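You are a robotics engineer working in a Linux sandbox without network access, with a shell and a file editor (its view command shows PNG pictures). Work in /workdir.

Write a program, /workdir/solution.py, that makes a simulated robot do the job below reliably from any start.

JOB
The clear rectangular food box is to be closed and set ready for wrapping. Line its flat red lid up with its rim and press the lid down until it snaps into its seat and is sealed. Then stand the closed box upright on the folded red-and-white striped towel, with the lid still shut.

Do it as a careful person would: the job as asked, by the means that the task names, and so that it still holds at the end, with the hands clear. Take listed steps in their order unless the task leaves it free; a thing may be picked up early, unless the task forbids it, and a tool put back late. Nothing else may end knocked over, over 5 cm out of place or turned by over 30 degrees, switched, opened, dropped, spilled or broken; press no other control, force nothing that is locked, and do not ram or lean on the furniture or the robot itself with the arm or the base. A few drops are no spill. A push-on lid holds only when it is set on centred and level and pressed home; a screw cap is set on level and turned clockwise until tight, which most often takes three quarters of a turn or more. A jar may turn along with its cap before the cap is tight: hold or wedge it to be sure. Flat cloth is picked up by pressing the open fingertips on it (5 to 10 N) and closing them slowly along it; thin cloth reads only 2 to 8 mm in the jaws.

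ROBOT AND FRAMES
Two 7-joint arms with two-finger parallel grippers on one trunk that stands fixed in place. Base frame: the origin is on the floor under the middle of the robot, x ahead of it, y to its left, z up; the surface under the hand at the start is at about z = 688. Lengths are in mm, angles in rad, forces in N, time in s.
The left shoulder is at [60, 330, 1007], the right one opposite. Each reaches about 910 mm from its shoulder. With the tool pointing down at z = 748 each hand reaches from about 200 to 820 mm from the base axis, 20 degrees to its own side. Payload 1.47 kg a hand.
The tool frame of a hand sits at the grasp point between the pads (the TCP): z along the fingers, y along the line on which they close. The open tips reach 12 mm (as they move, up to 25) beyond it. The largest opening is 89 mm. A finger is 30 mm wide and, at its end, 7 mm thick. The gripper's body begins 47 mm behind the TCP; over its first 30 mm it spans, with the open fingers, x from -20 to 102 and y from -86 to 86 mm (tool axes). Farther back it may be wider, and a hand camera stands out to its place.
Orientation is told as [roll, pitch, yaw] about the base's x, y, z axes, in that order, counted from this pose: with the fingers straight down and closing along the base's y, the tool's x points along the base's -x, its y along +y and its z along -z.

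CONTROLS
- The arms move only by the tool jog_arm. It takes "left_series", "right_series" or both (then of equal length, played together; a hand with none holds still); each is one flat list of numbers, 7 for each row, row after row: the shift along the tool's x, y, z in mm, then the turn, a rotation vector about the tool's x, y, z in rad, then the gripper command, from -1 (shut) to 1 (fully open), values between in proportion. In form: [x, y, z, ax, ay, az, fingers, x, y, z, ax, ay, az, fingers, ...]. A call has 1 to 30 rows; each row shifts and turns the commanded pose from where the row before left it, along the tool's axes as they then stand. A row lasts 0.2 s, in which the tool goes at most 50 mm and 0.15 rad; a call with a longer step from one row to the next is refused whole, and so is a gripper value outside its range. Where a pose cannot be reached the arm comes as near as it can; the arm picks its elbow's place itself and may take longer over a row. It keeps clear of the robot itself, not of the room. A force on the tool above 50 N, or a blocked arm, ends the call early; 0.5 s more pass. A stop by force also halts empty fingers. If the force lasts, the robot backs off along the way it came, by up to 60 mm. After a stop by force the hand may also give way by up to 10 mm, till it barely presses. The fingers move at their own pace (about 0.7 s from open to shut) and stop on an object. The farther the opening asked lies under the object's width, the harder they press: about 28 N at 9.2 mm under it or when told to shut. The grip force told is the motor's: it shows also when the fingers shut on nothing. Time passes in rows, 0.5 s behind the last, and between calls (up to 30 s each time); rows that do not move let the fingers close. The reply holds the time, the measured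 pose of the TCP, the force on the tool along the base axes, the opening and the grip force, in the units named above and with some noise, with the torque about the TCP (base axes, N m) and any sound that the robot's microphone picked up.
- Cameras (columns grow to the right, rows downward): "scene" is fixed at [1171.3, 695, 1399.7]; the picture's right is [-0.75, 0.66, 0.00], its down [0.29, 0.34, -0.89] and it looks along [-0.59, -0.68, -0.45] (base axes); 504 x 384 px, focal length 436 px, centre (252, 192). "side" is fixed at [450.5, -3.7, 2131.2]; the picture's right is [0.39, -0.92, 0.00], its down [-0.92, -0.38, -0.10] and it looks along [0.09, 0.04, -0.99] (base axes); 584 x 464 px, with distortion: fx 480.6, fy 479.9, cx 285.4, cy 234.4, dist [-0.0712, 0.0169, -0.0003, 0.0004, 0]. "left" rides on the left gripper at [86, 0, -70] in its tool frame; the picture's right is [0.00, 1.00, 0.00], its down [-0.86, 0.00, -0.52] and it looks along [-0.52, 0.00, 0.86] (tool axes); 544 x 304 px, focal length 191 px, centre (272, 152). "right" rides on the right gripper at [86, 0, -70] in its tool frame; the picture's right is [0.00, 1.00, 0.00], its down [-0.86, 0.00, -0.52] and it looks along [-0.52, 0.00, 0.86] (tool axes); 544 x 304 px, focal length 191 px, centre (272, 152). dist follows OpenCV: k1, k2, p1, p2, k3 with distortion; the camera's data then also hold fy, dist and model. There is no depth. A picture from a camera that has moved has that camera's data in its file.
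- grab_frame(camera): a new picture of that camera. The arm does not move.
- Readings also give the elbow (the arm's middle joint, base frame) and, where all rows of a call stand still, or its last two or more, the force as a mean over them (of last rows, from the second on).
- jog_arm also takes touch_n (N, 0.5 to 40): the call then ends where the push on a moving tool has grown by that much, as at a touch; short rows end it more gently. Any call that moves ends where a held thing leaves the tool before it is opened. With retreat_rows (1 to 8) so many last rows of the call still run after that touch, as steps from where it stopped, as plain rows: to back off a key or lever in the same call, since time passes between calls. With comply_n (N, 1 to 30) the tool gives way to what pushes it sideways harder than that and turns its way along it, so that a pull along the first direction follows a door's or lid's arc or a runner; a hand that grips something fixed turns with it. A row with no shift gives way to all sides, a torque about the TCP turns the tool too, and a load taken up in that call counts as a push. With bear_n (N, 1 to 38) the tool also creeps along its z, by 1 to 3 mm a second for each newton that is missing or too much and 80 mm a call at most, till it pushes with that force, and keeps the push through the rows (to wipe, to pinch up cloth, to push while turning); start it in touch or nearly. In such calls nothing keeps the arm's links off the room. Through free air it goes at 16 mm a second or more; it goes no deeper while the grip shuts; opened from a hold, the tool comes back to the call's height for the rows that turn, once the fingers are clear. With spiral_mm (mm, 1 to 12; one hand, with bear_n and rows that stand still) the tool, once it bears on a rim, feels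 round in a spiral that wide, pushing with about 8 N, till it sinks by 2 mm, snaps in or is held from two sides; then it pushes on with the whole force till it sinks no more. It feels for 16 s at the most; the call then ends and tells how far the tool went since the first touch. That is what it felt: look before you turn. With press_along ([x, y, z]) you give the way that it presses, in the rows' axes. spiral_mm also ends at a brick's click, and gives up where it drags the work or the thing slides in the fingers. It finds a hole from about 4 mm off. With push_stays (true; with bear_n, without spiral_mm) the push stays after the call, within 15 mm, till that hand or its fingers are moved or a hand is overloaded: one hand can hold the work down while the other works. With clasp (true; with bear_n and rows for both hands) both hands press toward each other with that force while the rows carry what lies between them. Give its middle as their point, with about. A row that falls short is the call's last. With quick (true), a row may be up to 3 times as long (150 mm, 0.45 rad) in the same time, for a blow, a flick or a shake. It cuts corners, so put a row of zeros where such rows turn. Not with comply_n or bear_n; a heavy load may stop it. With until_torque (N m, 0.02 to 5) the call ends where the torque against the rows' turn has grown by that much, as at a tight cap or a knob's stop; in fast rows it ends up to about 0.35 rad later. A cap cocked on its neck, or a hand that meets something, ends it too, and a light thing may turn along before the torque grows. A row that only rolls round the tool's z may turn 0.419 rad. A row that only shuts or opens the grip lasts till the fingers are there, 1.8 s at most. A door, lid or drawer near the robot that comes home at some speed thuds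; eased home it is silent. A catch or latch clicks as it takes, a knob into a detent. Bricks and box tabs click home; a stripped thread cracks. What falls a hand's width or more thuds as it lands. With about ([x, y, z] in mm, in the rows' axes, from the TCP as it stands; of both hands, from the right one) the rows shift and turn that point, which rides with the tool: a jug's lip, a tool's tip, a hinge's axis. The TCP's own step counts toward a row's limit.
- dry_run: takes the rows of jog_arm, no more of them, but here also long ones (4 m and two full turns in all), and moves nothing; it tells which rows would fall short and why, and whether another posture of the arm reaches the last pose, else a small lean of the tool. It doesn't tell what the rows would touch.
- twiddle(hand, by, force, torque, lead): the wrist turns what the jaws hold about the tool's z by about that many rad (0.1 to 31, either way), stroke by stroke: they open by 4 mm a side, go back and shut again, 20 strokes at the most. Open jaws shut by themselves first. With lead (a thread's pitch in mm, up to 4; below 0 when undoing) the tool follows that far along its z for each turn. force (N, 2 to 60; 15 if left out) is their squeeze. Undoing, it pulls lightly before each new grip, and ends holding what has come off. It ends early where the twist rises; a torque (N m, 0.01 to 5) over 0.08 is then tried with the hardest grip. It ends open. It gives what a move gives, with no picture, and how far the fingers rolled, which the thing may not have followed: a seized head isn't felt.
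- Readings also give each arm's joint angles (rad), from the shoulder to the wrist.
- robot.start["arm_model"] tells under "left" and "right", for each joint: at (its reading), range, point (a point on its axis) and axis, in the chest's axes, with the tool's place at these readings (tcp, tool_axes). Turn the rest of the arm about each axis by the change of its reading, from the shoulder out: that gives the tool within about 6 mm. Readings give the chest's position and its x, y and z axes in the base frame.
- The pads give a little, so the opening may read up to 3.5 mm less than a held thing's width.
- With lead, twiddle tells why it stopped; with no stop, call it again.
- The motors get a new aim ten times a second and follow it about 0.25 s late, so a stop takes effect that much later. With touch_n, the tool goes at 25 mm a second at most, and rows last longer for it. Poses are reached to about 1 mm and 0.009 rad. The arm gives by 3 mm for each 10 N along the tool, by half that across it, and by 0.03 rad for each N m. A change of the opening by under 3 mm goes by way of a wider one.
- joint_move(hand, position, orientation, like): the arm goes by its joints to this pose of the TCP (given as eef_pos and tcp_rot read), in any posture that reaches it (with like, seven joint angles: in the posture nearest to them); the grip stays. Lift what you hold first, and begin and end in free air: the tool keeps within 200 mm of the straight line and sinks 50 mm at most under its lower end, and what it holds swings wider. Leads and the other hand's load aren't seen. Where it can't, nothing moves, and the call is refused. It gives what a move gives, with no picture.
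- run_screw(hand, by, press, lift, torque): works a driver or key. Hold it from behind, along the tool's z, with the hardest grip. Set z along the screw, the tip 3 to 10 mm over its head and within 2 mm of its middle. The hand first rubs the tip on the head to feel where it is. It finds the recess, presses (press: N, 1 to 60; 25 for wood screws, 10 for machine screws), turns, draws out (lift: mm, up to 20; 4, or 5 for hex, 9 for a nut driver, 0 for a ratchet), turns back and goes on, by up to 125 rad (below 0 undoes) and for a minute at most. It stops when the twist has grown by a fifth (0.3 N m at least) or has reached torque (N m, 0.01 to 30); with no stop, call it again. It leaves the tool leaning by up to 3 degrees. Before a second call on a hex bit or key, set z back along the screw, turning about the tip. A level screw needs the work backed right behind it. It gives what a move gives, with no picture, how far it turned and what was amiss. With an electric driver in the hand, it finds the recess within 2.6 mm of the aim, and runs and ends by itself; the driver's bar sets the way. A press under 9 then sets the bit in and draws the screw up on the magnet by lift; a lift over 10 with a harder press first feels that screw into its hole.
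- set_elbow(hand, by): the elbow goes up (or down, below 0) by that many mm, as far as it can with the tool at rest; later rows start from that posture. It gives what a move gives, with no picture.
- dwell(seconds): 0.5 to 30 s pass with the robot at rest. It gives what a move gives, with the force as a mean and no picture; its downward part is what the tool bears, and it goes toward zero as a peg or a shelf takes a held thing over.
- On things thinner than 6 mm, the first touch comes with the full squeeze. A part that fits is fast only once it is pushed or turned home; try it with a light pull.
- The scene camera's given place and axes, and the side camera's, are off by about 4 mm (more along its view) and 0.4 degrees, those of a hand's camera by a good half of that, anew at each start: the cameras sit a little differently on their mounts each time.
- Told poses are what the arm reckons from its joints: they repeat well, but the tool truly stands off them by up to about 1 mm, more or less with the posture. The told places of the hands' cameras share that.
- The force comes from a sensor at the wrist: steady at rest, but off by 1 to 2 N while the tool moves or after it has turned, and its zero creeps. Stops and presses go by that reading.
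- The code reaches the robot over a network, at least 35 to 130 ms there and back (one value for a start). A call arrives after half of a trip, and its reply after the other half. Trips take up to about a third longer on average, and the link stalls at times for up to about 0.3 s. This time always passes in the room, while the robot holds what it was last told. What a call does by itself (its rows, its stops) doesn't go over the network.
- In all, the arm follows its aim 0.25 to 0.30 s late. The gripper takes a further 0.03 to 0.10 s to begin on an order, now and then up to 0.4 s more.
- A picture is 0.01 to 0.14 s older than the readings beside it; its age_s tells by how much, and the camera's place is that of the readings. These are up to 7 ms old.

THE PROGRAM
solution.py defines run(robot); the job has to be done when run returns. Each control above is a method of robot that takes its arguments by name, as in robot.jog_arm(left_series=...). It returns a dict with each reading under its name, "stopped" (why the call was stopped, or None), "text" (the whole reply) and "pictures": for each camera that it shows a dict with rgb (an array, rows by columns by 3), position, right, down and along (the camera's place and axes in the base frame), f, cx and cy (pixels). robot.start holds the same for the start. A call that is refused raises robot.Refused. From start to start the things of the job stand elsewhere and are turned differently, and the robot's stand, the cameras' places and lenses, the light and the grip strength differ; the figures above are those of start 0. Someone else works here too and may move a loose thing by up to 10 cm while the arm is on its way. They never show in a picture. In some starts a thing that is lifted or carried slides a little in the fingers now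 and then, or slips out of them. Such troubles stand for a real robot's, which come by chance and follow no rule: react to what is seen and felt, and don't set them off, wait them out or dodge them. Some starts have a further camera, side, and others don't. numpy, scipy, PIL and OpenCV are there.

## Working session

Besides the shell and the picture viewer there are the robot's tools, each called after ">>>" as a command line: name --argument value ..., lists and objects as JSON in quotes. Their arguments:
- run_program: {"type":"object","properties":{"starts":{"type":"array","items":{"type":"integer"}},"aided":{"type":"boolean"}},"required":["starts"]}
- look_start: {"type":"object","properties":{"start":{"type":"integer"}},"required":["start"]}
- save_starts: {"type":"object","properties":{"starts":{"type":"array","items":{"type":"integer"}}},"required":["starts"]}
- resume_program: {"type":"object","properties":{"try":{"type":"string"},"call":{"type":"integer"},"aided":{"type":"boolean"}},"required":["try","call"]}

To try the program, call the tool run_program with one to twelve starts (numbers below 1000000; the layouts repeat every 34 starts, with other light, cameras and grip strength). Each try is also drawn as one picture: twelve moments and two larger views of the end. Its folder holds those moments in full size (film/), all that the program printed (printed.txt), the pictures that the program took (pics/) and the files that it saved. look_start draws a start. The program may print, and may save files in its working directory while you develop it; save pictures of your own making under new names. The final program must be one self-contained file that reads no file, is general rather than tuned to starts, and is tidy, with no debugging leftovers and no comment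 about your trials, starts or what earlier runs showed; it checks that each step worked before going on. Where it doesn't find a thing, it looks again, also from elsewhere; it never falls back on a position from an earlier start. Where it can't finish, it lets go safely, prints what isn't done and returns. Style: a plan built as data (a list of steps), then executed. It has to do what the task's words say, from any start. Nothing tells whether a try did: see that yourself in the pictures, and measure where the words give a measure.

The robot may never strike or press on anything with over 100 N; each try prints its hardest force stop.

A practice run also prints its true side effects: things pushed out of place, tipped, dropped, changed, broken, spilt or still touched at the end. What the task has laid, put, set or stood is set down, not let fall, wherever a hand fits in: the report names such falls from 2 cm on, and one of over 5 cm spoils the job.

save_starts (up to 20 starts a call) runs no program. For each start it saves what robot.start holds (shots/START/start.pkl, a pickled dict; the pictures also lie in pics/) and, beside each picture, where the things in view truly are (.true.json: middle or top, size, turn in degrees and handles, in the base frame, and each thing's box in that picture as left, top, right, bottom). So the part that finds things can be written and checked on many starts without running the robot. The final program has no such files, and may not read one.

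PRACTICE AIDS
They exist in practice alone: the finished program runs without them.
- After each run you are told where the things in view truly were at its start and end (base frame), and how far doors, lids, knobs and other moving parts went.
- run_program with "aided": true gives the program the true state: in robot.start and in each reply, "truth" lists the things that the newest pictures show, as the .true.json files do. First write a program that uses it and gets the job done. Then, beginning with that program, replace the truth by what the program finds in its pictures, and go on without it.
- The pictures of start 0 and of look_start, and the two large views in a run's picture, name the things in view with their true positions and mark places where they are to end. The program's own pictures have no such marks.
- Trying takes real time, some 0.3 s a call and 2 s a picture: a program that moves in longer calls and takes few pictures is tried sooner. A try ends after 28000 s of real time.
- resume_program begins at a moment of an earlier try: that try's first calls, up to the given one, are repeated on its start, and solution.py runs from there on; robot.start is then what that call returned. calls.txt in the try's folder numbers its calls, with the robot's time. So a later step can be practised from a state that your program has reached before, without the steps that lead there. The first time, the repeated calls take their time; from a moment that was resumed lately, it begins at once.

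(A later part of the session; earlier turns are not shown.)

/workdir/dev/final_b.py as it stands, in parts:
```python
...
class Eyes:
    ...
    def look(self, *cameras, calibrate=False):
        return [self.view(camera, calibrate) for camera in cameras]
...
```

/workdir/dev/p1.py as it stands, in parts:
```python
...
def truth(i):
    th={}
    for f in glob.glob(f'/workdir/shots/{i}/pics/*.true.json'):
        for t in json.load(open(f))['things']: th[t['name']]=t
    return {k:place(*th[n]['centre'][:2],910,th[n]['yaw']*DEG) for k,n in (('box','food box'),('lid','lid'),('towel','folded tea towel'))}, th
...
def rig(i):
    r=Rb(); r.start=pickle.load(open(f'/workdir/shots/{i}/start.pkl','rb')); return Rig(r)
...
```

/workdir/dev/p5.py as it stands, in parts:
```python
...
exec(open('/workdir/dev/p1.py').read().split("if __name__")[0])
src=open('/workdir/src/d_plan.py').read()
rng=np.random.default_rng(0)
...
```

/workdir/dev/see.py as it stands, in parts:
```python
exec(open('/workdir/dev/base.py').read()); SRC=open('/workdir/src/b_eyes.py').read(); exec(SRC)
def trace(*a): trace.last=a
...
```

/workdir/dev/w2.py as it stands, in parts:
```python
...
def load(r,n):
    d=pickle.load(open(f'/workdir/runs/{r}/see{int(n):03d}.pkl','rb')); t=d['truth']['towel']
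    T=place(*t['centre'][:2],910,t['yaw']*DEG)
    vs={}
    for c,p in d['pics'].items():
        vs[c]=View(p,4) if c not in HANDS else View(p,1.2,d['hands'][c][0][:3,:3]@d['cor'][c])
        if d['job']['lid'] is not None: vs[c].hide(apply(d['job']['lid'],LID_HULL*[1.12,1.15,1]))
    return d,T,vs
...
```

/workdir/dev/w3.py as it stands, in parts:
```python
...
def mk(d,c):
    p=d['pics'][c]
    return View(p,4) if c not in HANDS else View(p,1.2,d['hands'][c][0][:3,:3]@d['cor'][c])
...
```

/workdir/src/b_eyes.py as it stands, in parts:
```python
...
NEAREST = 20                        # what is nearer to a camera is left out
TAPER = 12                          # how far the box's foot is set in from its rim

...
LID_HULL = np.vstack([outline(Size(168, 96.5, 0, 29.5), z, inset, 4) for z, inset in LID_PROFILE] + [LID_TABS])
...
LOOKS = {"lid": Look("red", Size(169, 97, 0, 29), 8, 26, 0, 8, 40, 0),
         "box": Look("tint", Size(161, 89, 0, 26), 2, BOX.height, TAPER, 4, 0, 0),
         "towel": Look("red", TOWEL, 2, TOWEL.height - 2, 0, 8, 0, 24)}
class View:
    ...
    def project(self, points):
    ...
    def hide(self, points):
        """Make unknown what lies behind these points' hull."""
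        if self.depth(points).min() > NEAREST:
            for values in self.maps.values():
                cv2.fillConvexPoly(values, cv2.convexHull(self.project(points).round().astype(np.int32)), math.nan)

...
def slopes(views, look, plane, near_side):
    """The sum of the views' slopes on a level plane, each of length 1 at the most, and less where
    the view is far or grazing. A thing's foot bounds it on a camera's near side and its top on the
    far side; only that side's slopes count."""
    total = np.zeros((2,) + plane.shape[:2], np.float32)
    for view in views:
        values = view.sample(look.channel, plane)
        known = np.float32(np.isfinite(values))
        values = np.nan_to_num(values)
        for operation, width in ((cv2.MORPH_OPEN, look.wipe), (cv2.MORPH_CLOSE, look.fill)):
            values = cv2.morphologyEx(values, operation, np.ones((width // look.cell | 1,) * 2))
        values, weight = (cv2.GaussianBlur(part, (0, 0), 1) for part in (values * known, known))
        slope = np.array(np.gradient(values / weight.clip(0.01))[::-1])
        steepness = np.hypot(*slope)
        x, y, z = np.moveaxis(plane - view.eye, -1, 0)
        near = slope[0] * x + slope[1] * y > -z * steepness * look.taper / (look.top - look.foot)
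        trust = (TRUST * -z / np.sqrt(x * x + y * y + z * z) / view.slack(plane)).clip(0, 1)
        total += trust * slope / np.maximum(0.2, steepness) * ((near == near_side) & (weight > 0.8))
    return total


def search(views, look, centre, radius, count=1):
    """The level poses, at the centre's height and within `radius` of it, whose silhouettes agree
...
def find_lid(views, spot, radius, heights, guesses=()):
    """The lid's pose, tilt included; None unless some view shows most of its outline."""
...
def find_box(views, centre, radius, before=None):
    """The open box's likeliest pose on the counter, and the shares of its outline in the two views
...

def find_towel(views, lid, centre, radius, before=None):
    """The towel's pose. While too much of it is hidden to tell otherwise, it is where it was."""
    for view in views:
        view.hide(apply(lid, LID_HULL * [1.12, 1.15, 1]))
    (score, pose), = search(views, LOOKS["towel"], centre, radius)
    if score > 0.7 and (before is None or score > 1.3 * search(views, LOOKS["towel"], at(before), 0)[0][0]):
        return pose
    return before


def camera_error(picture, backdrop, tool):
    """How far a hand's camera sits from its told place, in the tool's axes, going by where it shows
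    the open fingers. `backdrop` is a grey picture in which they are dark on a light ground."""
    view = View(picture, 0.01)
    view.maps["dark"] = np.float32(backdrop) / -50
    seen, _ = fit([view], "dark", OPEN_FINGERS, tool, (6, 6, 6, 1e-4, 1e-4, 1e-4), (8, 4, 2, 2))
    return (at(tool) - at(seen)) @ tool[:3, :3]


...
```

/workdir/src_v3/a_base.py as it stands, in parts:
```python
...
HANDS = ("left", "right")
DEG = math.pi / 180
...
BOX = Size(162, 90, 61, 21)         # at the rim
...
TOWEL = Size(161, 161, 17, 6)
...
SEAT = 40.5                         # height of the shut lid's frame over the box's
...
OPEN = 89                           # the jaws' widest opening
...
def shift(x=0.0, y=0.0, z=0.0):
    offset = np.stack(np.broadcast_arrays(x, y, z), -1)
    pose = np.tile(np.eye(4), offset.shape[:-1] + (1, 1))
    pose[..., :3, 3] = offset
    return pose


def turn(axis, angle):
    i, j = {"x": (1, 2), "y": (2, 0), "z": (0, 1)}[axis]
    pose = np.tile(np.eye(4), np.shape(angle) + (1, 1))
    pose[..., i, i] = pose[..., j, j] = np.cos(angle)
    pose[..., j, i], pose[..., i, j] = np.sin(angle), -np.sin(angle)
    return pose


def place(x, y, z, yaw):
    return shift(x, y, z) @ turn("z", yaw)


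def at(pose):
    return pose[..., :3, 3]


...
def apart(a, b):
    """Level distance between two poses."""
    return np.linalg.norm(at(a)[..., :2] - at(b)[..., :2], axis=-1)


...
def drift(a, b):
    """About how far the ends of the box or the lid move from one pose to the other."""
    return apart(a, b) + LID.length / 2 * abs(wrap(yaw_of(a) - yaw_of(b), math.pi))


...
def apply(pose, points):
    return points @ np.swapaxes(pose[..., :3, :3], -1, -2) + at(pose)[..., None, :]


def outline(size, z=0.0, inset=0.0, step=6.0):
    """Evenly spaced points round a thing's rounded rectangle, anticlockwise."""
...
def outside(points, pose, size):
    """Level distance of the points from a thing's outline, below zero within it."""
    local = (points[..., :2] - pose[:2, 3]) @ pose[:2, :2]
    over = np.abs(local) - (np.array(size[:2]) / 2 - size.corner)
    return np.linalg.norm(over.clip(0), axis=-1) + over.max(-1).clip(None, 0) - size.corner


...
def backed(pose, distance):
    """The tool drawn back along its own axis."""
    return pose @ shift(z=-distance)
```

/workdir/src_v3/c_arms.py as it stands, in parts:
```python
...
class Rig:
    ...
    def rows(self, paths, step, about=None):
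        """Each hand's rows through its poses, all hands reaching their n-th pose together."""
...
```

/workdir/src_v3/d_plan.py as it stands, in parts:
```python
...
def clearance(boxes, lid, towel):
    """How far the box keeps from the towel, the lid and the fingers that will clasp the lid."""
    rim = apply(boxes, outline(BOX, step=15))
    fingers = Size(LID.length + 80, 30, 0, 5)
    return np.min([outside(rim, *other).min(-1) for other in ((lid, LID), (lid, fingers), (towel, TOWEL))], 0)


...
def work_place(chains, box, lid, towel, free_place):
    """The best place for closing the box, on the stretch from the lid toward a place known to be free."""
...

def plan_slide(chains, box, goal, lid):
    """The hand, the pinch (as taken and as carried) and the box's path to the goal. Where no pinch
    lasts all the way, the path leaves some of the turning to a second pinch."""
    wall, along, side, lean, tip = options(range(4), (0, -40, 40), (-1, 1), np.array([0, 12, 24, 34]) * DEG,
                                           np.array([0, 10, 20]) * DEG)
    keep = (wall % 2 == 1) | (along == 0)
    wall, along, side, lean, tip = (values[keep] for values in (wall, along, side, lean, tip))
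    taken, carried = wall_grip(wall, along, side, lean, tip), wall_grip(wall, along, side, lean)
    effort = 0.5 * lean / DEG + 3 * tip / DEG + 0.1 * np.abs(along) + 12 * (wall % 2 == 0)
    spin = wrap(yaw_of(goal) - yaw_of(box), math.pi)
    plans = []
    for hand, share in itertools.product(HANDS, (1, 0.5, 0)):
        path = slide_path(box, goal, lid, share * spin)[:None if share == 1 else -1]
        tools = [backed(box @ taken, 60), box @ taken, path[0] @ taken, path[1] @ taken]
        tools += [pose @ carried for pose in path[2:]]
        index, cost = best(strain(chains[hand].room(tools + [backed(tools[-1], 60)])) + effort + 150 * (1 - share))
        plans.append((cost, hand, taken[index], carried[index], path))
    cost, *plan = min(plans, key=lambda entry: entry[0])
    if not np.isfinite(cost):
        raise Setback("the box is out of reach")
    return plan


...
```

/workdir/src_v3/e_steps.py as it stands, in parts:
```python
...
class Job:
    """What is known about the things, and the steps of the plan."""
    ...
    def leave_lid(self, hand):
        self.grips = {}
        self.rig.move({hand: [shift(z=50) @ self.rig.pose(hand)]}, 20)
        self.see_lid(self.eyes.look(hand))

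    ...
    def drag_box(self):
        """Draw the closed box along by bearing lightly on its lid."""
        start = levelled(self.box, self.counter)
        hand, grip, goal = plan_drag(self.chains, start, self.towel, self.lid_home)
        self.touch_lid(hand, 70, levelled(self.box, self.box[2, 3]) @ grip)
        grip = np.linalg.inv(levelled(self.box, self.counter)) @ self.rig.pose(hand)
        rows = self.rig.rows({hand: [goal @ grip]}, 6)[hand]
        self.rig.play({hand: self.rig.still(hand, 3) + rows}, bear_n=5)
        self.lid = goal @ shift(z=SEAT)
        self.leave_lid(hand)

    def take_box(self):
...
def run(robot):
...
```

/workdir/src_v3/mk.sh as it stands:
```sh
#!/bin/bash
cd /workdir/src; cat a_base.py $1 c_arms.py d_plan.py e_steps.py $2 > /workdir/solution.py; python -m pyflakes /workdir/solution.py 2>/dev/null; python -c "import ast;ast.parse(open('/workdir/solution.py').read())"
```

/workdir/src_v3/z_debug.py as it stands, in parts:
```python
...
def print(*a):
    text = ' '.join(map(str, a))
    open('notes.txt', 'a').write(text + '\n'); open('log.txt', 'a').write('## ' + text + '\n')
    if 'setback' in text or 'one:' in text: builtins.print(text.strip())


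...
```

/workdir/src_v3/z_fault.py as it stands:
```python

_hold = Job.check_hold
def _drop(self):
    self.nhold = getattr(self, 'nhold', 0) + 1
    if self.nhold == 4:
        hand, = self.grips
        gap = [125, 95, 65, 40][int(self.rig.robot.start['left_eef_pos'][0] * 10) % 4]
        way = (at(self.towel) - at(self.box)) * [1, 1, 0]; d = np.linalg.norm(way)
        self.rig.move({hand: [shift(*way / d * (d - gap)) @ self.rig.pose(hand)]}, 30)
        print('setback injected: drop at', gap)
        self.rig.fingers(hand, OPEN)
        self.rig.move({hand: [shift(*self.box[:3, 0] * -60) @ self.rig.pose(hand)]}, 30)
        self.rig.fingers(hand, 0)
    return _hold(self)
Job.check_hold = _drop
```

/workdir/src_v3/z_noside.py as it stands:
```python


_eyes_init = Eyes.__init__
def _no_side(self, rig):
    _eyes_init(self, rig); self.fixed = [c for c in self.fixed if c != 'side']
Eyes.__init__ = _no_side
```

```bash
cd /workdir && cat > dev/w4.py <<'E'
exec(open('/workdir/dev/w3.py').read().split("def one")[0])
def one(r):
    global TRUST
    ds=[pickle.load(open(f,'rb')) for f in sorted(glob.glob(r+'/see*.pkl'))]
    if 'job' not in ds[0] or 'cor' not in ds[0]: return []
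    out=[]
    for i,d in enumerate(ds):
        if 'scene' not in d['pics'] or 'left' in d['pics'] or i!=1: continue
        tr=d['truth']
        if not all(tr.values()): continue
        P={k:place(*t['centre'][:2],910,t['yaw']*DEG) for k,t in tr.items()}
        for side in (1,0):
            if side and 'side' not in d['pics']: continue
            for TRUST in (1e6,8):
                views=[mk(ds[i-1],c) for c in HANDS]+[mk(d,c) for c in d['pics'] if side or c!='side']
                lid=find_lid(views,(500,0),800,range(600,1101,25))
                if lid is None: out.append((r,side,TRUST,999,999,999,0,0,0)); continue
                mid=np.r_[500,0,lid[2,3]]
                box,share=find_box(views,mid,800)
                for v in views: v.hide(apply(lid,LID_HULL*[1.12,1.15,1]))
                tw=search(views,LOOKS['towel'],mid,800,6)
                false=max([s for s,p in tw if apart(p,P['towel'])>100]+[0])
                out.append((r,side,TRUST,drift(lid,P['lid']),abs(lid[2,3]-910),drift(box,P['box']),share,tw[0][0],false))
    return out
runs=[os.path.dirname(f) for f in sorted(glob.glob('/workdir/runs/*/see001.pkl'))]
with Pool(4) as p: res=sum(p.map(one,runs,1),[])
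pickle.dump(res,open('/workdir/dev/w4.pkl','wb'))
for side in (1,0):
    for k in (1e6,8):
        a=np.array([x[3:] for x in res if x[1]==side and x[2]==k],float)
        print(side,k,len(a),'lid',np.sort(a[:,0])[-3:].round(1),'z',np.sort(a[:,1])[-3:].round(1),'box',np.sort(a[:,2])[-5:].round(1),'share',np.sort(a[:,3])[:4].round(2),'towel',np.sort(a[:,4])[:6].round(2),'false',np.sort(a[:,5])[-2:].round(2))
        print('     bad boxes',[(os.path.basename(x[0]),round(x[5]),round(x[6],2)) for x in res if x[1]==side and x[2]==k and x[5]>20])
E
sed -i 's/^KS=.*/KS=[8]/' dev/w3.py; OMP_NUM_THREADS=1 timeout 200 python dev/w3.py; OMP_NUM_THREADS=1 timeout 1500 python dev/w4.py
```

```text
1 8 48 median 4.5 p90 7.6 [(8, '0321'), (8, '0331'), (9, '0293'), (9, '03037'), (9, '03571'), (11, '03579')]
0 8 56 median 7.0 p90 9.8 [(10, '043169681'), (11, '035113'), (11, '04391557'), (999, '0314'), (999, '03579'), (999, '043106')]
1 1000000.0 21 lid [3.2 3.4 3.6] z [3.  3.5 3.6] box [3.  3.3 3.5 3.6 3.9] share [1.46 1.64 1.7  1.75] towel [1.82 1.85 1.87 2.04 2.05 2.07] false [0.99 1.01]
     bad boxes []
1 8 21 lid [3.2 3.2 3.4] z [3.5 3.6 3.7] box [3.2 3.3 3.4 3.9 4.3] share [1.5  1.65 1.7  1.75] towel [1.03 1.04 1.2  1.35 1.39 1.42] false [0.67 0.68]
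     bad boxes []
0 1000000.0 27 lid [3.2 3.4 3.6] z [3.3 3.4 3.4] box [3.5 3.5 3.6 4.3 4.5] share [1.15 1.46 1.5  1.52] towel [1.13 1.13 1.18 1.19 1.19 1.2 ] false [0.94 0.97]
     bad boxes []
0 8 27 lid [3.4 3.4 3.6] z [3.1 3.2 3.4] box [3.5 3.6 3.8 4.2 4.6] share [1.16 1.47 1.5  1.5 ] towel [0.6  0.67 0.68 0.71 0.76 0.88] false [0.64 0.64]
     bad boxes []
```

```bash
cd /workdir && python - <<'E'
import pickle,os
res=pickle.load(open('dev/w4.pkl','rb'))
for k in (1e6,8):
    print(k,[(os.path.basename(x[0])[9:],round(float(x[7]),2),round(float(x[8]),2)) for x in sorted((x for x in res if x[1]==0 and x[2]==k),key=lambda x:x[7]-x[8])[:9]])
E
cat > dev/w5.py <<'E'
exec(open('/workdir/dev/w3.py').read().split("def one")[0])
TRUST=8; rows=[]
for r in sys.argv[1:]:
    ds=[pickle.load(open(f'/workdir/runs/{r}/see00{i}.pkl','rb')) for i in (1,2,3)]
    views=[mk(ds[0],c) for c in HANDS]+[mk(ds[1],'scene')]; lid=ds[2]['job']['lid']
    for v in views: v.hide(apply(lid,LID_HULL*[1.12,1.15,1]))
    tw=search(views,LOOKS['towel'],np.r_[500,0,lid[2,3]],800,3)
    print(r,[(round(float(s),2),at(p)[:2].tolist(),[round(float(search([v],LOOKS['towel'],at(p),0)[0][0]),2) for v in views]) for s,p in tw])
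    row=[]
    for v,p in zip(views,[ds[0]['pics']['left'],ds[0]['pics']['right'],ds[1]['pics']['scene']]):
        im=cv2.cvtColor(p['rgb'],cv2.COLOR_RGB2BGR).copy()
        for (s,pose),col in zip(tw,((0,255,0),(255,0,0),(255,0,255))):
            cv2.polylines(im,[v.project(apply(pose,outline(TOWEL,15))).round().astype(np.int32)],True,col,1)
        row.append(cv2.resize(im,(460,270)))
    rows.append(np.hstack(row))
cv2.imwrite('/workdir/dev/v.png',np.vstack(rows))
E
python - <<'E'
import pickle,os,subprocess
res=[x for x in pickle.load(open('/workdir/dev/w4.pkl','rb')) if x[1]==0 and x[2]==8]
a=os.path.basename(min(res,key=lambda x:x[7])[0]); b=os.path.basename(max(res,key=lambda x:x[8])[0])
subprocess.run(['python','/workdir/dev/w5.py',a,b])
E
```

```text
1000000.0 [('38', 1.18, 0.97), ('4', 1.19, 0.88), ('72', 1.29, 0.87), ('147', 1.37, 0.94), ('72', 1.27, 0.84), ('79', 1.13, 0.66), ('71', 1.21, 0.74), ('106', 1.13, 0.58), ('45', 1.28, 0.74)]
8 [('106', 0.6, 0.57), ('4', 0.67, 0.59), ('79', 0.68, 0.57), ('181', 0.71, 0.58), ('38', 0.88, 0.64), ('71', 0.76, 0.46), ('45', 0.89, 0.56), ('113', 0.91, 0.56), ('72', 1.05, 0.64)]
043_start106 [(0.6, [364.0, 592.0], [0.47, 0.0, 0.14]), (0.58, [1052.0, 424.0], [0.28, 0.3, 0.0]), (0.52, [404.0, 664.0], [0.48, 0.0, 0.04])]
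036_start72 [(1.05, [364.0, 592.0], [0.44, 0.0, 0.63]), (0.64, [1052.0, 416.0], [0.25, 0.3, 0.1]), (0.57, [404.0, 664.0], [0.43, 0.0, 0.14])]
```

View /workdir/dev/v.png

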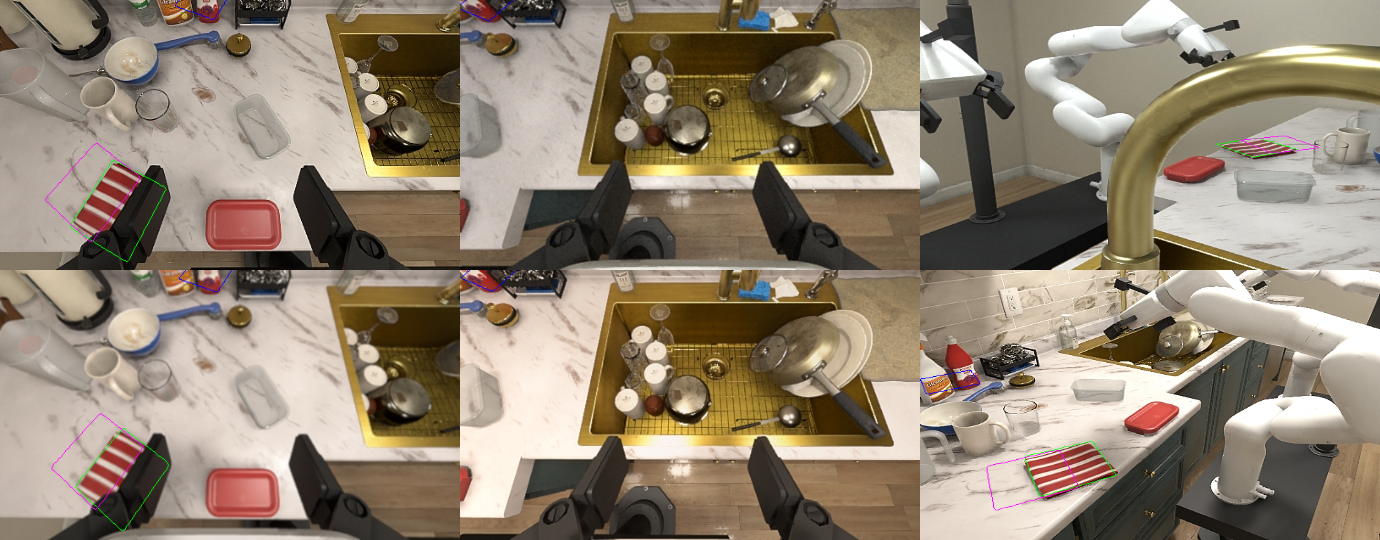

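```bash
cd /workdir && python - <<'E'
p='src/b_eyes.py'; s=open(p).read()
old=s[s.index("def find_towel("):s.index("def camera_error(")]
new='''def find_towel(views, lid, centre, radius, before=None):
    """The towel's pose. It is where it was, unless a new place fits clearly better and some view
    shows most of its outline there."""
    def score(some, pose):
        return search(some, LOOKS["towel"], at(pose), 0)[0][0]

    for view in views:
        view.hide(apply(lid, LID_HULL * [1.12, 1.15, 1]))
    to_beat = 0 if before is None else 1.3 * score(views, before)
    for total, pose in search(views, LOOKS["towel"], centre, radius, 3):
        if total > to_beat and max(score([view], pose) for view in views) > 0.55:
            return pose
    return before


'''
s=s.replace(old,new)
s=s.replace('''TAPER = 12 ''','''TRUSTED = 8                         # a view counts in full where it places things as well as this
TAPER = 12 ''',1).replace("(TRUST * -z","(TRUSTED * -z")
open(p,'w').write(s)
E
head -6 src/b_eyes.py; cat >> dev/w3.py <<'E'
    for side in (1,0):
        late=[(os.path.basename(r),[round(e) for e in o[side,8]]) for r,o in res if o.get((side,8)) and max(o[side,8])>12]
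        print(side,len(late)); [print('  ',x) for x in late]
E
OMP_NUM_THREADS=1 timeout 400 python dev/w3.py
```

```text
# ------------------------------------------------------------------------------------------ seeing

NEAREST = 20                        # what is nearer to a camera is left out
TRUSTED = 8                         # a view counts in full where it places things as well as this
TAPER = 12                          # how far the box's foot is set in from its rim

1 8 48 median 5.0 p90 8.9 [(9, '03037'), (9, '03571'), (999, '03045'), (999, '0314'), (999, '035113'), (999, '03579')]
0 8 56 median 7.1 p90 11.0 [(11, '04391557'), (999, '0293'), (999, '03038'), (999, '0314'), (999, '043105'), (999, '043106')]
1 4
   ('030_start45', [999, 2, 2, 2, 2, 2, 2, 2])
   ('031_start4', [999, 3, 3, 3, 3, 3, 3, 3, 3, 3, 3, 3, 3, 3])
   ('035_start113', [999, 999, 2, 2, 2, 2, 2, 2])
   ('035_start79', [999, 999, 9, 9, 9, 9, 9, 9])
0 5
   ('029_start3', [999, 999, 999, 9, 9, 9, 9, 9, 9])
   ('030_start38', [999, 8, 8, 8, 8, 8, 8])
   ('031_start4', [999, 3, 3, 3, 3, 3, 3, 3, 3, 3, 3, 3, 3, 3])
   ('043_start105', [999, 999, 9, 9, 9, 9, 9, 9])
   ('043_start106', [999, 3, 3, 3, 3, 3, 3, 3, 3, 3, 3, 3, 3, 3])
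```

```bash
cd /workdir && python - <<'E'
p='src/e_steps.py'; s=open(p).read()
s=s.replace('''        self.lid = goal @ shift(z=SEAT)
        self.leave_lid(hand)
''','''        self.lid, self.rig.opening[hand] = goal @ shift(z=SEAT), OPEN
        self.leave_lid(hand)
''',1)
open(p,'w').write(s)
p='src/b_eyes.py'; s=open(p).read()
s=s.replace("# a view counts in full where it places things as well as this","# a view counts in full where it places things to within this")
open(p,'w').write(s)
E
src/mk.sh b_eyes.py "z_debug.py z_noside.py"
```

```text
(no output)
```

>>> run_program --starts '[106,105,181,38,79,169681]' --aided true

```text
start 106: the program ran to its end; ended at 200 s after 126 calls; force stops 0; side effects: none; picture: runs/044_start106/film.png
truly, at the start (base frame, mm): food box middle [548.0, 251.0, 940.0], turned 28.0 degrees; folded tea towel middle [365.0, 595.0, 918.0], turned 153.0 degrees; lid middle [330.0, 300.0, 928.0], turned -90.0 degrees; spray head middle [720.0, -447.0, 1159.0], slid to -0.0 (shut 0.0, open 70.0); tumbler middle [585.0, 515.0, 956.0], turned -90.0 degrees; steel pot middle [612.0, -320.0, 764.0], turned -90.0 degrees; tap spout middle [852.0, -448.0, 1256.0], turned to -0.0 degrees (shut 0.0, open 75.0)
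truly, at the end (base frame, mm): food box middle [364.0, 593.0, 957.0], turned 103.0 degrees; folded tea towel middle [365.0, 595.0, 918.0], turned 154.0 degrees; spray head middle [720.0, -447.0, 1159.0], slid to -0.0 (shut 0.0, open 70.0); lid middle [364.0, 593.0, 986.0], turned -77.0 degrees; tumbler middle [585.0, 515.0, 956.0], turned -90.0 degrees
truly, parts that move: spray head slides from 0 (shut) to 70 (open) mm: -0 at the start, -0 to -0 on the way, -0 at the end; tap spout turns from 0 (shut) to 75 (open) degrees: -0 at the start, -0 to -0 on the way, -0 at the end; wide unit top drawer slides from 0 (shut) to 420 (open) mm: 0 at the start, 0 to 0 on the way, 0 at the end; spray boost button slides from 0 (shut) to 2 (open) mm: -0 at the start, -0 to -0 on the way, -0 at the end
setback: the box is 69 mm from where it was
Done: the closed box stands on the towel.

start 105: the program ran to its end; ended at 156 s after 111 calls; force stops 0; side effects: none; picture: runs/044_start105/film.png
truly, at the start (base frame, mm): food box middle [610.0, 409.0, 940.0], turned 49.0 degrees; folded tea towel middle [384.0, 552.0, 918.0], turned 67.0 degrees; tumbler middle [585.0, 565.0, 956.0], turned -90.0 degrees; lid middle [330.0, 350.0, 928.0], turned -90.0 degrees; mug middle [588.0, 675.0, 965.0], turned -150.0 degrees; spray boost button middle [702.0, -396.0, 1164.0], slid to -0.0 (shut 0.0, open 2.0); spray head middle [720.0, -397.0, 1159.0], slid to -0.0 (shut 0.0, open 70.0); cereal bowl middle [740.0, 660.0, 944.0], turned -90.0 degrees
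truly, at the end (base frame, mm): food box middle [388.0, 544.0, 957.0], turned 104.0 degrees; folded tea towel middle [384.0, 552.0, 918.0], turned 67.0 degrees; spray boost button middle [702.0, -396.0, 1164.0], slid to -0.0 (shut 0.0, open 2.0); lid middle [388.0, 544.0, 986.0], turned -76.0 degrees; spray head middle [720.0, -397.0, 1159.0], slid to -0.0 (shut 0.0, open 70.0); tumbler middle [585.0, 565.0, 956.0], turned -90.0 degrees
truly, parts that move: spray boost button slides from 0 (shut) to 2 (open) mm: -0 at the start, -0 to -0 on the way, -0 at the end; spray head slides from 0 (shut) to 70 (open) mm: -0 at the start, -0 to -0 on the way, -0 at the end; wide unit top drawer slides from 0 (shut) to 420 (open) mm: 0 at the start, 0 to 0 on the way, 0 at the end
Done: the closed box stands on the towel.

start 181: the program ran to its end; ended at 170 s after 122 calls; force stops 0; side effects: none; picture: runs/044_start181/film.png
truly, at the start (base frame, mm): food box middle [607.0, 325.0, 940.0], turned 145.0 degrees; folded tea towel middle [378.0, 633.0, 918.0], turned 109.0 degrees; lid middle [330.0, 300.0, 928.0], turned -90.0 degrees; tumbler middle [585.0, 515.0, 956.0], turned -90.0 degrees; mug middle [588.0, 625.0, 965.0], turned -150.0 degrees
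truly, at the end (base frame, mm): food box middle [380.0, 633.0, 957.0], turned 94.0 degrees; folded tea towel middle [378.0, 633.0, 918.0], turned 110.0 degrees; spray boost button middle [702.0, -446.0, 1164.0], slid to -0.0 (shut 0.0, open 2.0); spray head middle [720.0, -447.0, 1159.0], slid to -0.0 (shut 0.0, open 70.0); lid middle [380.0, 633.0, 986.0], turned -86.0 degrees; tumbler middle [585.0, 515.0, 956.0], turned -90.0 degrees
truly, parts that move: spray boost button slides from 0 (shut) to 2 (open) mm: -0 at the start, -0 to -0 on the way, -0 at the end; spray head slides from 0 (shut) to 70 (open) mm: -0 at the start, -0 to -0 on the way, -0 at the end; wide unit top drawer slides from 0 (shut) to 420 (open) mm: 0 at the start, 0 to 0 on the way, 0 at the end; kettle switch turns from 0 (shut) to 14 (open) degrees: 0 at the start, 0 to 0 on the way, 0 at the end
setback: the box is not to be seen
Done: the closed box stands on the towel.

start 38: the program ran to its end; ended at 158 s after 109 calls; force stops 0; side effects: none; picture: runs/044_start38/film.png
truly, at the start (base frame, mm): food box middle [548.0, 251.0, 940.0], turned 28.0 degrees; folded tea towel middle [365.0, 595.0, 918.0], turned 153.0 degrees; lid middle [330.0, 300.0, 928.0], turned -90.0 degrees; spray head middle [720.0, -447.0, 1159.0], slid to -0.0 (shut 0.0, open 70.0); tumbler middle [585.0, 515.0, 956.0], turned -90.0 degrees
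truly, at the end (base frame, mm): food box middle [371.0, 594.0, 957.0], turned 104.0 degrees; folded tea towel middle [365.0, 595.0, 918.0], turned 153.0 degrees; spray boost button middle [702.0, -446.0, 1164.0], slid to -0.0 (shut 0.0, open 2.0); spray head middle [720.0, -447.0, 1159.0], slid to -0.0 (shut 0.0, open 70.0); lid middle [371.0, 594.0, 986.0], turned -76.0 degrees; tumbler middle [585.0, 515.0, 956.0], turned -90.0 degrees
truly, parts that move: spray head slides from 0 (shut) to 70 (open) mm: -0 at the start, -0 to -0 on the way, -0 at the end; spray boost button slides from 0 (shut) to 2 (open) mm: -0 at the start, -0 to -0 on the way, -0 at the end; wide unit top drawer slides from 0 (shut) to 420 (open) mm: 0 at the start, 0 to 0 on the way, 0 at the end
Done: the closed box stands on the towel.

start 79: the program ran to its end; ended at 193 s after 135 calls; force stops 0; side effects: none; picture: runs/044_start79/film.png
truly, at the start (base frame, mm): food box middle [607.0, 325.0, 940.0], turned 145.0 degrees; folded tea towel middle [378.0, 633.0, 918.0], turned 109.0 degrees; spray boost button middle [702.0, -446.0, 1164.0], slid to -0.0 (shut 0.0, open 2.0); lid middle [330.0, 300.0, 928.0], turned -90.0 degrees; spray head middle [720.0, -447.0, 1159.0], slid to -0.0 (shut 0.0, open 70.0); tumbler middle [585.0, 515.0, 956.0], turned -90.0 degrees; mug middle [588.0, 625.0, 965.0], turned -150.0 degrees; tap spout middle [852.0, -448.0, 1256.0], turned to -0.0 degrees (shut 0.0, open 75.0)
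truly, at the end (base frame, mm): food box middle [380.0, 623.0, 957.0], turned 94.0 degrees; folded tea towel middle [378.0, 633.0, 918.0], turned 110.0 degrees; spray boost button middle [702.0, -446.0, 1164.0], slid to -0.0 (shut 0.0, open 2.0); spray head middle [720.0, -447.0, 1159.0], slid to -0.0 (shut 0.0, open 70.0); lid middle [380.0, 623.0, 986.0], turned -86.0 degrees; tumbler middle [582.0, 519.0, 956.0], turned -91.0 degrees
truly, parts that move: spray boost button slides from 0 (shut) to 2 (open) mm: -0 at the start, -0 to -0 on the way, -0 at the end; spray head slides from 0 (shut) to 70 (open) mm: -0 at the start, -0 to -0 on the way, -0 at the end; tap spout turns from 0 (shut) to 75 (open) degrees: -0 at the start, -0 to -0 on the way, -0 at the end; wide unit top drawer slides from 0 (shut) to 420 (open) mm: 0 at the start, 0 to 0 on the way, 0 at the end; kettle switch turns from 0 (shut) to 14 (open) degrees: 0 at the start, 0 to 0 on the way, 0 at the end
setback: a finger met something on its way to the box's wall
setback: a finger met something on its way to the box's wall
Done: the closed box stands on the towel.

start 169681: the program ran to its end; ended at 182 s after 120 calls; force stops 0; side effects: none; picture: runs/044_start169681/film.png
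truly, at the start (base frame, mm): food box middle [639.0, -199.0, 940.0], turned 129.0 degrees; folded tea towel middle [782.0, 201.0, 918.0], turned -146.0 degrees; lid middle [516.0, -21.0, 928.0], turned -135.0 degrees
truly, at the end (base frame, mm): food box middle [773.0, 198.0, 957.0], turned 114.0 degrees; folded tea towel middle [782.0, 201.0, 918.0], turned -146.0 degrees
truly, parts that move: wide unit top drawer slides from 0 (shut) to 420 (open) mm: 0 at the start, 0 to 0 on the way, 0 at the end
setback: the box is 93 mm from where it was
Done: the closed box stands on the towel.
```

```bash
cd /workdir && cp dev/final_b.py solution.py; for r in runs/044_*; do echo $r surveys $(grep -c "look.*('scene',)" $r/notes.txt) $(grep 'towel at' $r/notes.txt | sed 's/.*ERR//' | cut -c1-11 | uniq | tr '\n' ' '); done
```

```text
runs/044_start105 surveys 2 [ 4. -8.
runs/044_start106 surveys 3 [-1. -3.
runs/044_start169681 surveys 2 [-10. -1 [-10. -1. [-10. -1
runs/044_start181 surveys 2 [ 2. -1.
runs/044_start38 surveys 2 [ 7. -3. [ 7. -3.
runs/044_start79 surveys 3 [ 2. -9. [ 2. -9. [ 2. -9.
```

```bash
cd /workdir && grep -E '^[0-9]+ t=|left  p|truth|## .*(setback|box  )|\| ' runs/044_start79/log.txt | sed -n '1,200p' | grep -v 'right p' | awk '/pinch_rim|setback/{f=3} f>0{print; f--}' | sed -E 's/ T \[.*//; s/\(.lid., \[[^)]*\)//' | cut -c1-170 | head -48; ls runs/044_start79/pics | grep png | sed 's/.png//' | awk -F_ '$1<60' | tr '\n' ' '
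```

```text
9 t=20.1 jog_arm slide_box>pinch_rim>travel>move {'left_series': 6}
      left  p [633.5, 363.7, 1030.4] r [6.0, 0.0, 145.1] F [-0.1, 0.9, -1.0]
      truth [('food b', [607.0, 325.0, 940.0], 145.0, 0), ]
11 t=21.4 jog_arm slide_box>pinch_rim>move {'left_series': 2}
      left  p [631.4, 361.1, 1006.1] r [6.0, 0.0, 144.6] F [-0.3, 0.6, -0.4]
      truth [('food b', [558.0, 405.0, 940.0], 145.0, 0), ]
12 t=22.9 jog_arm slide_box>pinch_rim>feel {'left_series': 8, 'touch_n': 3}
      left  p [631.0, 359.8, 997.4] r [5.9, 0.0, 144.6] F [-0.2, 0.0, 0.8]
      truth [('food b', [558.0, 405.0, 940.0], 145.0, 0), ]
##           setback: a finger met something on its way to the box's wall
13 t=24.4 jog_arm let_go>move {'left_series': 4}
      left  p [634.1, 365.4, 1056.3] r [5.9, 0.0, 144.7] F [0.1, -0.1, 0.1]
24 t=45.0 jog_arm slide_box>pinch_rim>travel>move {'left_series': 11}
      left  p [584.5, 442.1, 1031.0] r [5.7, 0.1, 144.3] F [0.1, 0.3, 0.0]
      truth [('food b', [558.0, 405.0, 940.0], 145.0, 0), ]
26 t=46.2 jog_arm slide_box>pinch_rim>move {'left_series': 2}
      left  p [582.3, 440.6, 1006.6] r [6.1, -0.2, 144.4] F [0.2, 0.3, -0.2]
      truth [('food b', [558.0, 405.0, 940.0], 145.0, 0), ]
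27 t=48.0 jog_arm slide_box>pinch_rim>feel {'left_series': 8, 'touch_n': 3}
      left  p [581.5, 439.6, 988.2] r [6.1, -0.2, 144.4] F [0.0, -0.6, 0.1]
      truth [('food b', [558.0, 405.0, 940.0], 145.0, 0), ]
##           setback: a finger met something on its way to the box's wall
28 t=49.6 jog_arm let_go>move {'left_series': 5}
      left  p [585.4, 444.9, 1047.5] r [6.1, -0.2, 144.4] F [-0.1, -0.4, -0.3]
40 t=70.9 jog_arm slide_box>pinch_rim>travel>move {'left_series': 12}
      left  p [584.8, 442.9, 1030.7] r [5.8, 0.1, 144.4] F [0.1, -0.1, -0.3]
      truth [('food b', [558.0, 405.0, 940.0], 145.0, 0), ]
42 t=72.1 jog_arm slide_box>pinch_rim>move {'left_series': 2}
      left  p [582.2, 439.9, 1007.0] r [6.2, -0.2, 144.4] F [-0.1, -0.3, 0.2]
      truth [('food b', [558.0, 405.0, 940.0], 145.0, 0), ]
43 t=74.3 jog_arm slide_box>pinch_rim>feel {'left_series': 8, 'touch_n': 3}
      left  p [580.5, 437.9, 970.1] r [6.2, -0.3, 144.4] F [0.3, -0.6, -0.1]
      truth [('food b', [558.0, 405.0, 940.0], 145.0, 0), ]
45 t=75.9 jog_arm slide_box>pinch_rim>fingers {'left_series': 2}
      left  p [580.7, 438.0, 970.3] r [6.1, -0.2, 144.4] F [-0.4, 0.3, -0.3]
      truth [('food b', [557.0, 403.0, 940.0], 144.0, 0), ]
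000_left 000_right 000_scene 000_side 003_left 004_right 005_scene 008_left 010_left 013_left 021_left 022_right 023_scene 026_left 028_left 031_left 041_left 042_right 043_scene 046_left 048_left 051_left 054_left 
```

```bash
cd /workdir && python - <<'E'
p='src/d_plan.py'; s=open(p).read()
s=s.replace('''    effort = 0.5 * lean / DEG + 3 * tip / DEG + 0.1 * np.abs(along) + 12 * (wall % 2 == 0)
''','''    beyond = (apart(box @ taken, lid) - apart(box, lid)).clip(0)    # the side toward the lid is known to be free
    effort = 0.5 * lean / DEG + 3 * tip / DEG + 0.1 * np.abs(along) + 12 * (wall % 2 == 0) + KB * beyond
''',1)
open(p,'w').write(s)
E
cat > dev/p9.py <<'E'
exec(open('/workdir/dev/p1.py').read().split("if __name__")[0])
from multiprocessing import Pool
def one(i):
    global KB
    rng=np.random.default_rng(i); g=rig(i); w,th=truth(i); ch=g.chains; lid,towel=w['lid'],w['towel']
    F=lid@turn('z',math.pi/2); clutter=[(at(F@shift(255,215))[:2],37),(at(F@shift(258,325))[:2],45)]
    out=[]; n=0
    while n<7:
        a=rng.uniform(0,2*math.pi); d=rng.uniform(50,100)*(n>0); box=shift(d*math.cos(a),d*math.sin(a))@w['box']
        if clearance(box,lid,towel)<10 or min(outside(np.r_[c,0],box,BOX)-r for c,r in clutter)<10: continue
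        n+=1
        try: W=work_place(ch,box,lid,towel,box)
        except Setback: out.append(None); continue
        row=[]
        for KB in (0,0.3,0.6,1.0):
            try: hand,tk,cr,path=plan_slide(ch,box,W,lid)
            except Setback: row.append((999,0,0,0,0)); continue
            pts=np.array([[x,y,z] for x in (-15,0,15) for y,z in ((-45,-30),(45,-30),(-28,10),(28,10))])
            P=np.vstack([apply(T,pts) for T in [box@tk,path[0]@tk,path[1]@tk]])
            gap=min(np.linalg.norm(P[:,:2]-c,axis=1).min()-r for c,r in clutter)
            room=ch[hand].room([backed(box@tk,60),box@tk,path[0]@tk,path[1]@tk]+[p@cr for p in path[2:]])
            row.append((gap,len(path),abs(tk[0,3])>60,math.acos(-tk[2,2])/DEG,float(room)))
        out.append(row)
    return out
with Pool(4) as p: res=sum(p.map(one,range(34),1),[])
print('no site',sum(r is None for r in res),'of',len(res)); a=np.array([r for r in res if r],float)
for k,kb in enumerate((0,0.3,0.6,1.0)):
    b=a[:,k]; ok=b[:,0]<999
    print(kb,'unreachable',(~ok).sum(),'gap<5/20/40',[(b[:,0]<t).sum().item() for t in (5,20,40)],'two-pinch',(b[ok,1]<7).sum(),'short wall',b[:,2].sum(),'lean>20',(b[:,3]>20).sum(),'room<0.2',(b[ok,4]<0.2).sum())
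E
OMP_NUM_THREADS=1 timeout 1500 python dev/p9.py
```

```text
no site 0 of 238
0 unreachable 1 gap<5/20/40 [0, 2, 3] two-pinch 0 short wall 6.0 lean>20 43 room<0.2 1
0.3 unreachable 1 gap<5/20/40 [1, 2, 3] two-pinch 0 short wall 6.0 lean>20 42 room<0.2 1
0.6 unreachable 1 gap<5/20/40 [0, 1, 3] two-pinch 0 short wall 9.0 lean>20 42 room<0.2 1
1.0 unreachable 1 gap<5/20/40 [1, 1, 3] two-pinch 0 short wall 16.0 lean>20 42 room<0.2 1
```

```bash
cd /workdir && cmp solution.py dev/final_b.py && echo "solution.py = final_b"; grep -n KB src/*.py; python - <<'E'
s=open('dev/p9.py').read()
s=s.replace("out=[]; n=0\n    while n<7:","out=[]; n=0; tries=0\n    while n<(14 if i in (3,4,11) else 5) and tries<400:\n        tries+=1")
s=s.replace("d=rng.uniform(50,100)*(n>0)","d=rng.uniform(40,100)")
s=s.replace("if clearance(box,lid,towel)<10 or min(outside(np.r_[c,0],box,BOX)-r for c,r in clutter)<10: continue","if i==11 and n==0: box=place(558,405,910,145*DEG)\n        if clearance(box,lid,towel)<10 or not 10<min(outside(np.r_[c,0],box,BOX)-r for c,r in clutter)<55: continue")
s=s.replace("        out.append(row)\n","        out.append(row)\n        if i==11 and n==1: print('start 79 gaps',[round(float(x[0])) for x in row],flush=True)\n")
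open('dev/p10.py','w').write(s)
E
OMP_NUM_THREADS=1 timeout 560 python dev/p10.py
```

```text
solution.py = final_b
src/d_plan.py:177:    effort = 0.5 * lean / DEG + 3 * tip / DEG + 0.1 * np.abs(along) + 12 * (wall % 2 == 0) + KB * beyond
start 79 gaps [-6, -19, 54, 54]
no site 0 of 140
0 unreachable 0 gap<5/20/40 [1, 5, 18] two-pinch 0 short wall 14.0 lean>20 52 room<0.2 0
0.3 unreachable 0 gap<5/20/40 [6, 12, 20] two-pinch 0 short wall 15.0 lean>20 51 room<0.2 0
0.6 unreachable 0 gap<5/20/40 [2, 9, 18] two-pinch 0 short wall 21.0 lean>20 51 room<0.2 0
1.0 unreachable 0 gap<5/20/40 [1, 5, 14] two-pinch 0 short wall 31.0 lean>20 50 room<0.2 0
```

```bash
cd /workdir && python - <<'E'
p='src/d_plan.py'; s=open(p).read()
s=s.replace('''    beyond = (apart(box @ taken, lid) - apart(box, lid)).clip(0)    # the side toward the lid is known to be free
''','''    beyond = ((at(box @ taken) - at(box))[:, :2] @ (at(box) - at(vacated))[:2] / 100).clip(0)
''',1).replace("def plan_slide(chains, box, goal, lid):","def plan_slide(chains, box, goal, lid, vacated):")
open(p,'w').write(s)
s=open('dev/p10.py').read().replace("plan_slide(ch,box,W,lid)","plan_slide(ch,box,W,lid,w['box'])").replace("work_place(ch,box,lid,towel,box)","work_place(ch,box,lid,towel,w['box'])").replace("(0,0.3,0.6,1.0)","(0,0.5,1.0,2.0)")
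open('dev/p10.py','w').write(s)
E
OMP_NUM_THREADS=1 timeout 560 python dev/p10.py
```

```text
start 79 gaps [-6, 31, 31, 31]
no site 0 of 140
0 unreachable 0 gap<5/20/40 [1, 3, 16] two-pinch 0 short wall 11.0 lean>20 51 room<0.2 0
0.5 unreachable 0 gap<5/20/40 [1, 4, 13] two-pinch 0 short wall 23.0 lean>20 48 room<0.2 0
1.0 unreachable 0 gap<5/20/40 [1, 4, 11] two-pinch 0 short wall 26.0 lean>20 48 room<0.2 0
2.0 unreachable 0 gap<5/20/40 [1, 4, 11] two-pinch 0 short wall 26.0 lean>20 49 room<0.2 0
```

```bash
cd /workdir && cp src_v3/d_plan.py src/d_plan.py && cat > src/z_lookouts.py <<'E'


_find_all = Job.find_all
def _unsure(self, views):
    self.nfind = getattr(self, 'nfind', 0) + 1
    found, sure = _find_all(self, views)
    return found, sure and self.nfind >= 5
Job.find_all = _unsure
E
src/mk.sh b_eyes.py "z_debug.py z_noside.py z_lookouts.py z_fault.py" && diff <(cat src_v3/{a_base,b_eyes,c_arms,d_plan,e_steps}.py) <(cat src/{a_base,b_eyes,c_arms,d_plan,e_steps}.py) | grep -c '^[<>]'
```

```text
31
```

>>> run_program --starts '[381426,173,120,132]' --aided true

```text
start 381426: the program ran to its end; ended at 308 s after 200 calls; force stops 0; side effects: none; picture: runs/045_start381426/film.png
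truly, at the start (base frame, mm): food box middle [768.0, -191.0, 940.0], turned -69.0 degrees; folded tea towel middle [810.0, 212.0, 918.0], turned -13.0 degrees; lid middle [516.0, -21.0, 928.0], turned -135.0 degrees
truly, at the end (base frame, mm): food box middle [839.0, 251.0, 957.0], turned -73.0 degrees; folded tea towel middle [810.0, 212.0, 918.0], turned -13.0 degrees
truly, parts that move: spray head slides from 0 (shut) to 70 (open) mm: -0 at the start, -0 to -0 on the way, -0 at the end; tap spout turns from 0 (shut) to 75 (open) degrees: -0 at the start, -0 to -0 on the way, -0 at the end; spray boost button slides from 0 (shut) to 2 (open) mm: -0 at the start, -0 to -0 on the way, -0 at the end; wide unit top drawer slides from 0 (shut) to 420 (open) mm: 0 at the start, 0 to 0 on the way, 0 at the end; dial turns from 0 (shut) to 355 (open) degrees: 0 at the start, 0 to 0 on the way, 0 at the end
setback: the box is 86 mm from where it was
setback: the left hand did not get to its place
setback: the closed box is out of reach
setback: the closed box is out of reach
setback: the closed box is out of reach
setback: the closed box is out of reach
setback: the closed box is out of reach
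setback: the closed box is out of reach
setback: the closed box is out of reach
setback: the closed box is out of reach
Not done: draw the closed box to where it can be gripped; pick up the closed box; stand the box on the towel; clear the hands and check the result

start 173: the program ran to its end; ended at 235 s after 171 calls; force stops 0; side effects: none; picture: runs/045_start173/film.png
truly, at the start (base frame, mm): food box middle [610.0, 409.0, 940.0], turned 49.0 degrees; folded tea towel middle [384.0, 552.0, 918.0], turned 67.0 degrees; tumbler middle [585.0, 565.0, 956.0], turned -90.0 degrees; lid middle [330.0, 350.0, 928.0], turned -90.0 degrees; mug middle [588.0, 675.0, 965.0], turned -150.0 degrees; spray boost button middle [702.0, -396.0, 1164.0], slid to -0.0 (shut 0.0, open 2.0); spray head middle [720.0, -397.0, 1159.0], slid to -0.0 (shut 0.0, open 70.0); cereal bowl middle [740.0, 660.0, 944.0], turned -90.0 degrees
truly, at the end (base frame, mm): food box middle [382.0, 553.0, 957.0], turned 83.0 degrees; folded tea towel middle [384.0, 552.0, 918.0], turned 67.0 degrees; lid middle [381.0, 553.0, 987.0], turned -97.0 degrees; spray head middle [720.0, -397.0, 1159.0], slid to -0.0 (shut 0.0, open 70.0); tumbler middle [585.0, 565.0, 956.0], turned -90.0 degrees
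truly, parts that move: spray boost button slides from 0 (shut) to 2 (open) mm: -0 at the start, -0 to -0 on the way, -0 at the end; spray head slides from 0 (shut) to 70 (open) mm: -0 at the start, -0 to -0 on the way, -0 at the end; wide unit top drawer slides from 0 (shut) to 420 (open) mm: 0 at the start, 0 to 0 on the way, 0 at the end
setback: the lid, the box and the towel are not all to be seen
setback injected: drop at 95
setback: the box has slipped too far in the jaws
Done: the closed box stands on the towel.

start 120: the program ran to its end; ended at 237 s after 147 calls; force stops 0; side effects: none; picture: runs/045_start120/film.png
truly, at the start (base frame, mm): food box middle [881.0, -277.0, 940.0], turned -120.0 degrees; folded tea towel middle [843.0, 217.0, 918.0], turned 105.0 degrees; lid middle [552.0, -56.0, 928.0], turned -135.0 degrees
truly, at the end (base frame, mm): food box middle [854.0, 215.0, 957.0], turned -72.0 degrees; folded tea towel middle [845.0, 233.0, 918.0], turned 109.0 degrees
truly, parts that move: spray head slides from 0 (shut) to 70 (open) mm: -0 at the start, -0 to -0 on the way, -0 at the end; tap spout turns from 0 (shut) to 75 (open) degrees: -0 at the start, -0 to -0 on the way, -0 at the end; spray boost button slides from 0 (shut) to 2 (open) mm: -0 at the start, -0 to -0 on the way, -0 at the end; wide unit top drawer slides from 0 (shut) to 420 (open) mm: 0 at the start, 0 to 0 on the way, 0 at the end; spray bottle trigger turns from 0 (shut) to 20 (open) degrees: -0 at the start, -0 to -0 on the way, -0 at the end; dial turns from 0 (shut) to 355 (open) degrees: 0 at the start, 0 to 0 on the way, 0 at the end; kettle switch turns from 0 (shut) to 14 (open) degrees: 0 at the start, 0 to 0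 on the way, 0 at the end
setback: the box is 100 mm from where it was
setback: the left hand did not get to its place
Done: the closed box stands on the towel.

start 132: the program ran to its end; ended at 351 s after 216 calls; force stops 0; side effects: none; picture: runs/045_start132/film.png
truly, at the start (base frame, mm): food box middle [607.0, -194.0, 940.0], turned -26.0 degrees; folded tea towel middle [776.0, 181.0, 918.0], turned -173.0 degrees; lid middle [516.0, -21.0, 928.0], turned -135.0 degrees
truly, at the end (base frame, mm): food box middle [795.0, 263.0, 955.0], turned -68.0 degrees; folded tea towel middle [778.0, 174.0, 918.0], turned -174.0 degrees
truly, parts that move: spray boost button slides from 0 (shut) to 2 (open) mm: -0 at the start, -0 to -0 on the way, -0 at the end; spray head slides from 0 (shut) to 70 (open) mm: -0 at the start, -0 to -0 on the way, -0 at the end; tap spout turns from 0 (shut) to 75 (open) degrees: -0 at the start, -0 to -0 on the way, -0 at the end; wide unit top drawer slides from 0 (shut) to 420 (open) mm: 0 at the start, 0 to 0 on the way, 0 at the end
setback: a finger met something on its way to the box's wall
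setback injected: drop at 125
setback: the box has slipped too far in the jaws
setback: the closed box is out of reach
setback: the closed box is out of reach
setback: the closed box is out of reach
setback: the closed box is out of reach
setback: the closed box is out of reach
setback: the closed box is out of reach
setback: the closed box is out of reach
setback: the closed box is out of reach
Not done: draw the closed box to where it can be gripped; pick up the closed box; stand the box on the towel; clear the hands and check the result
```

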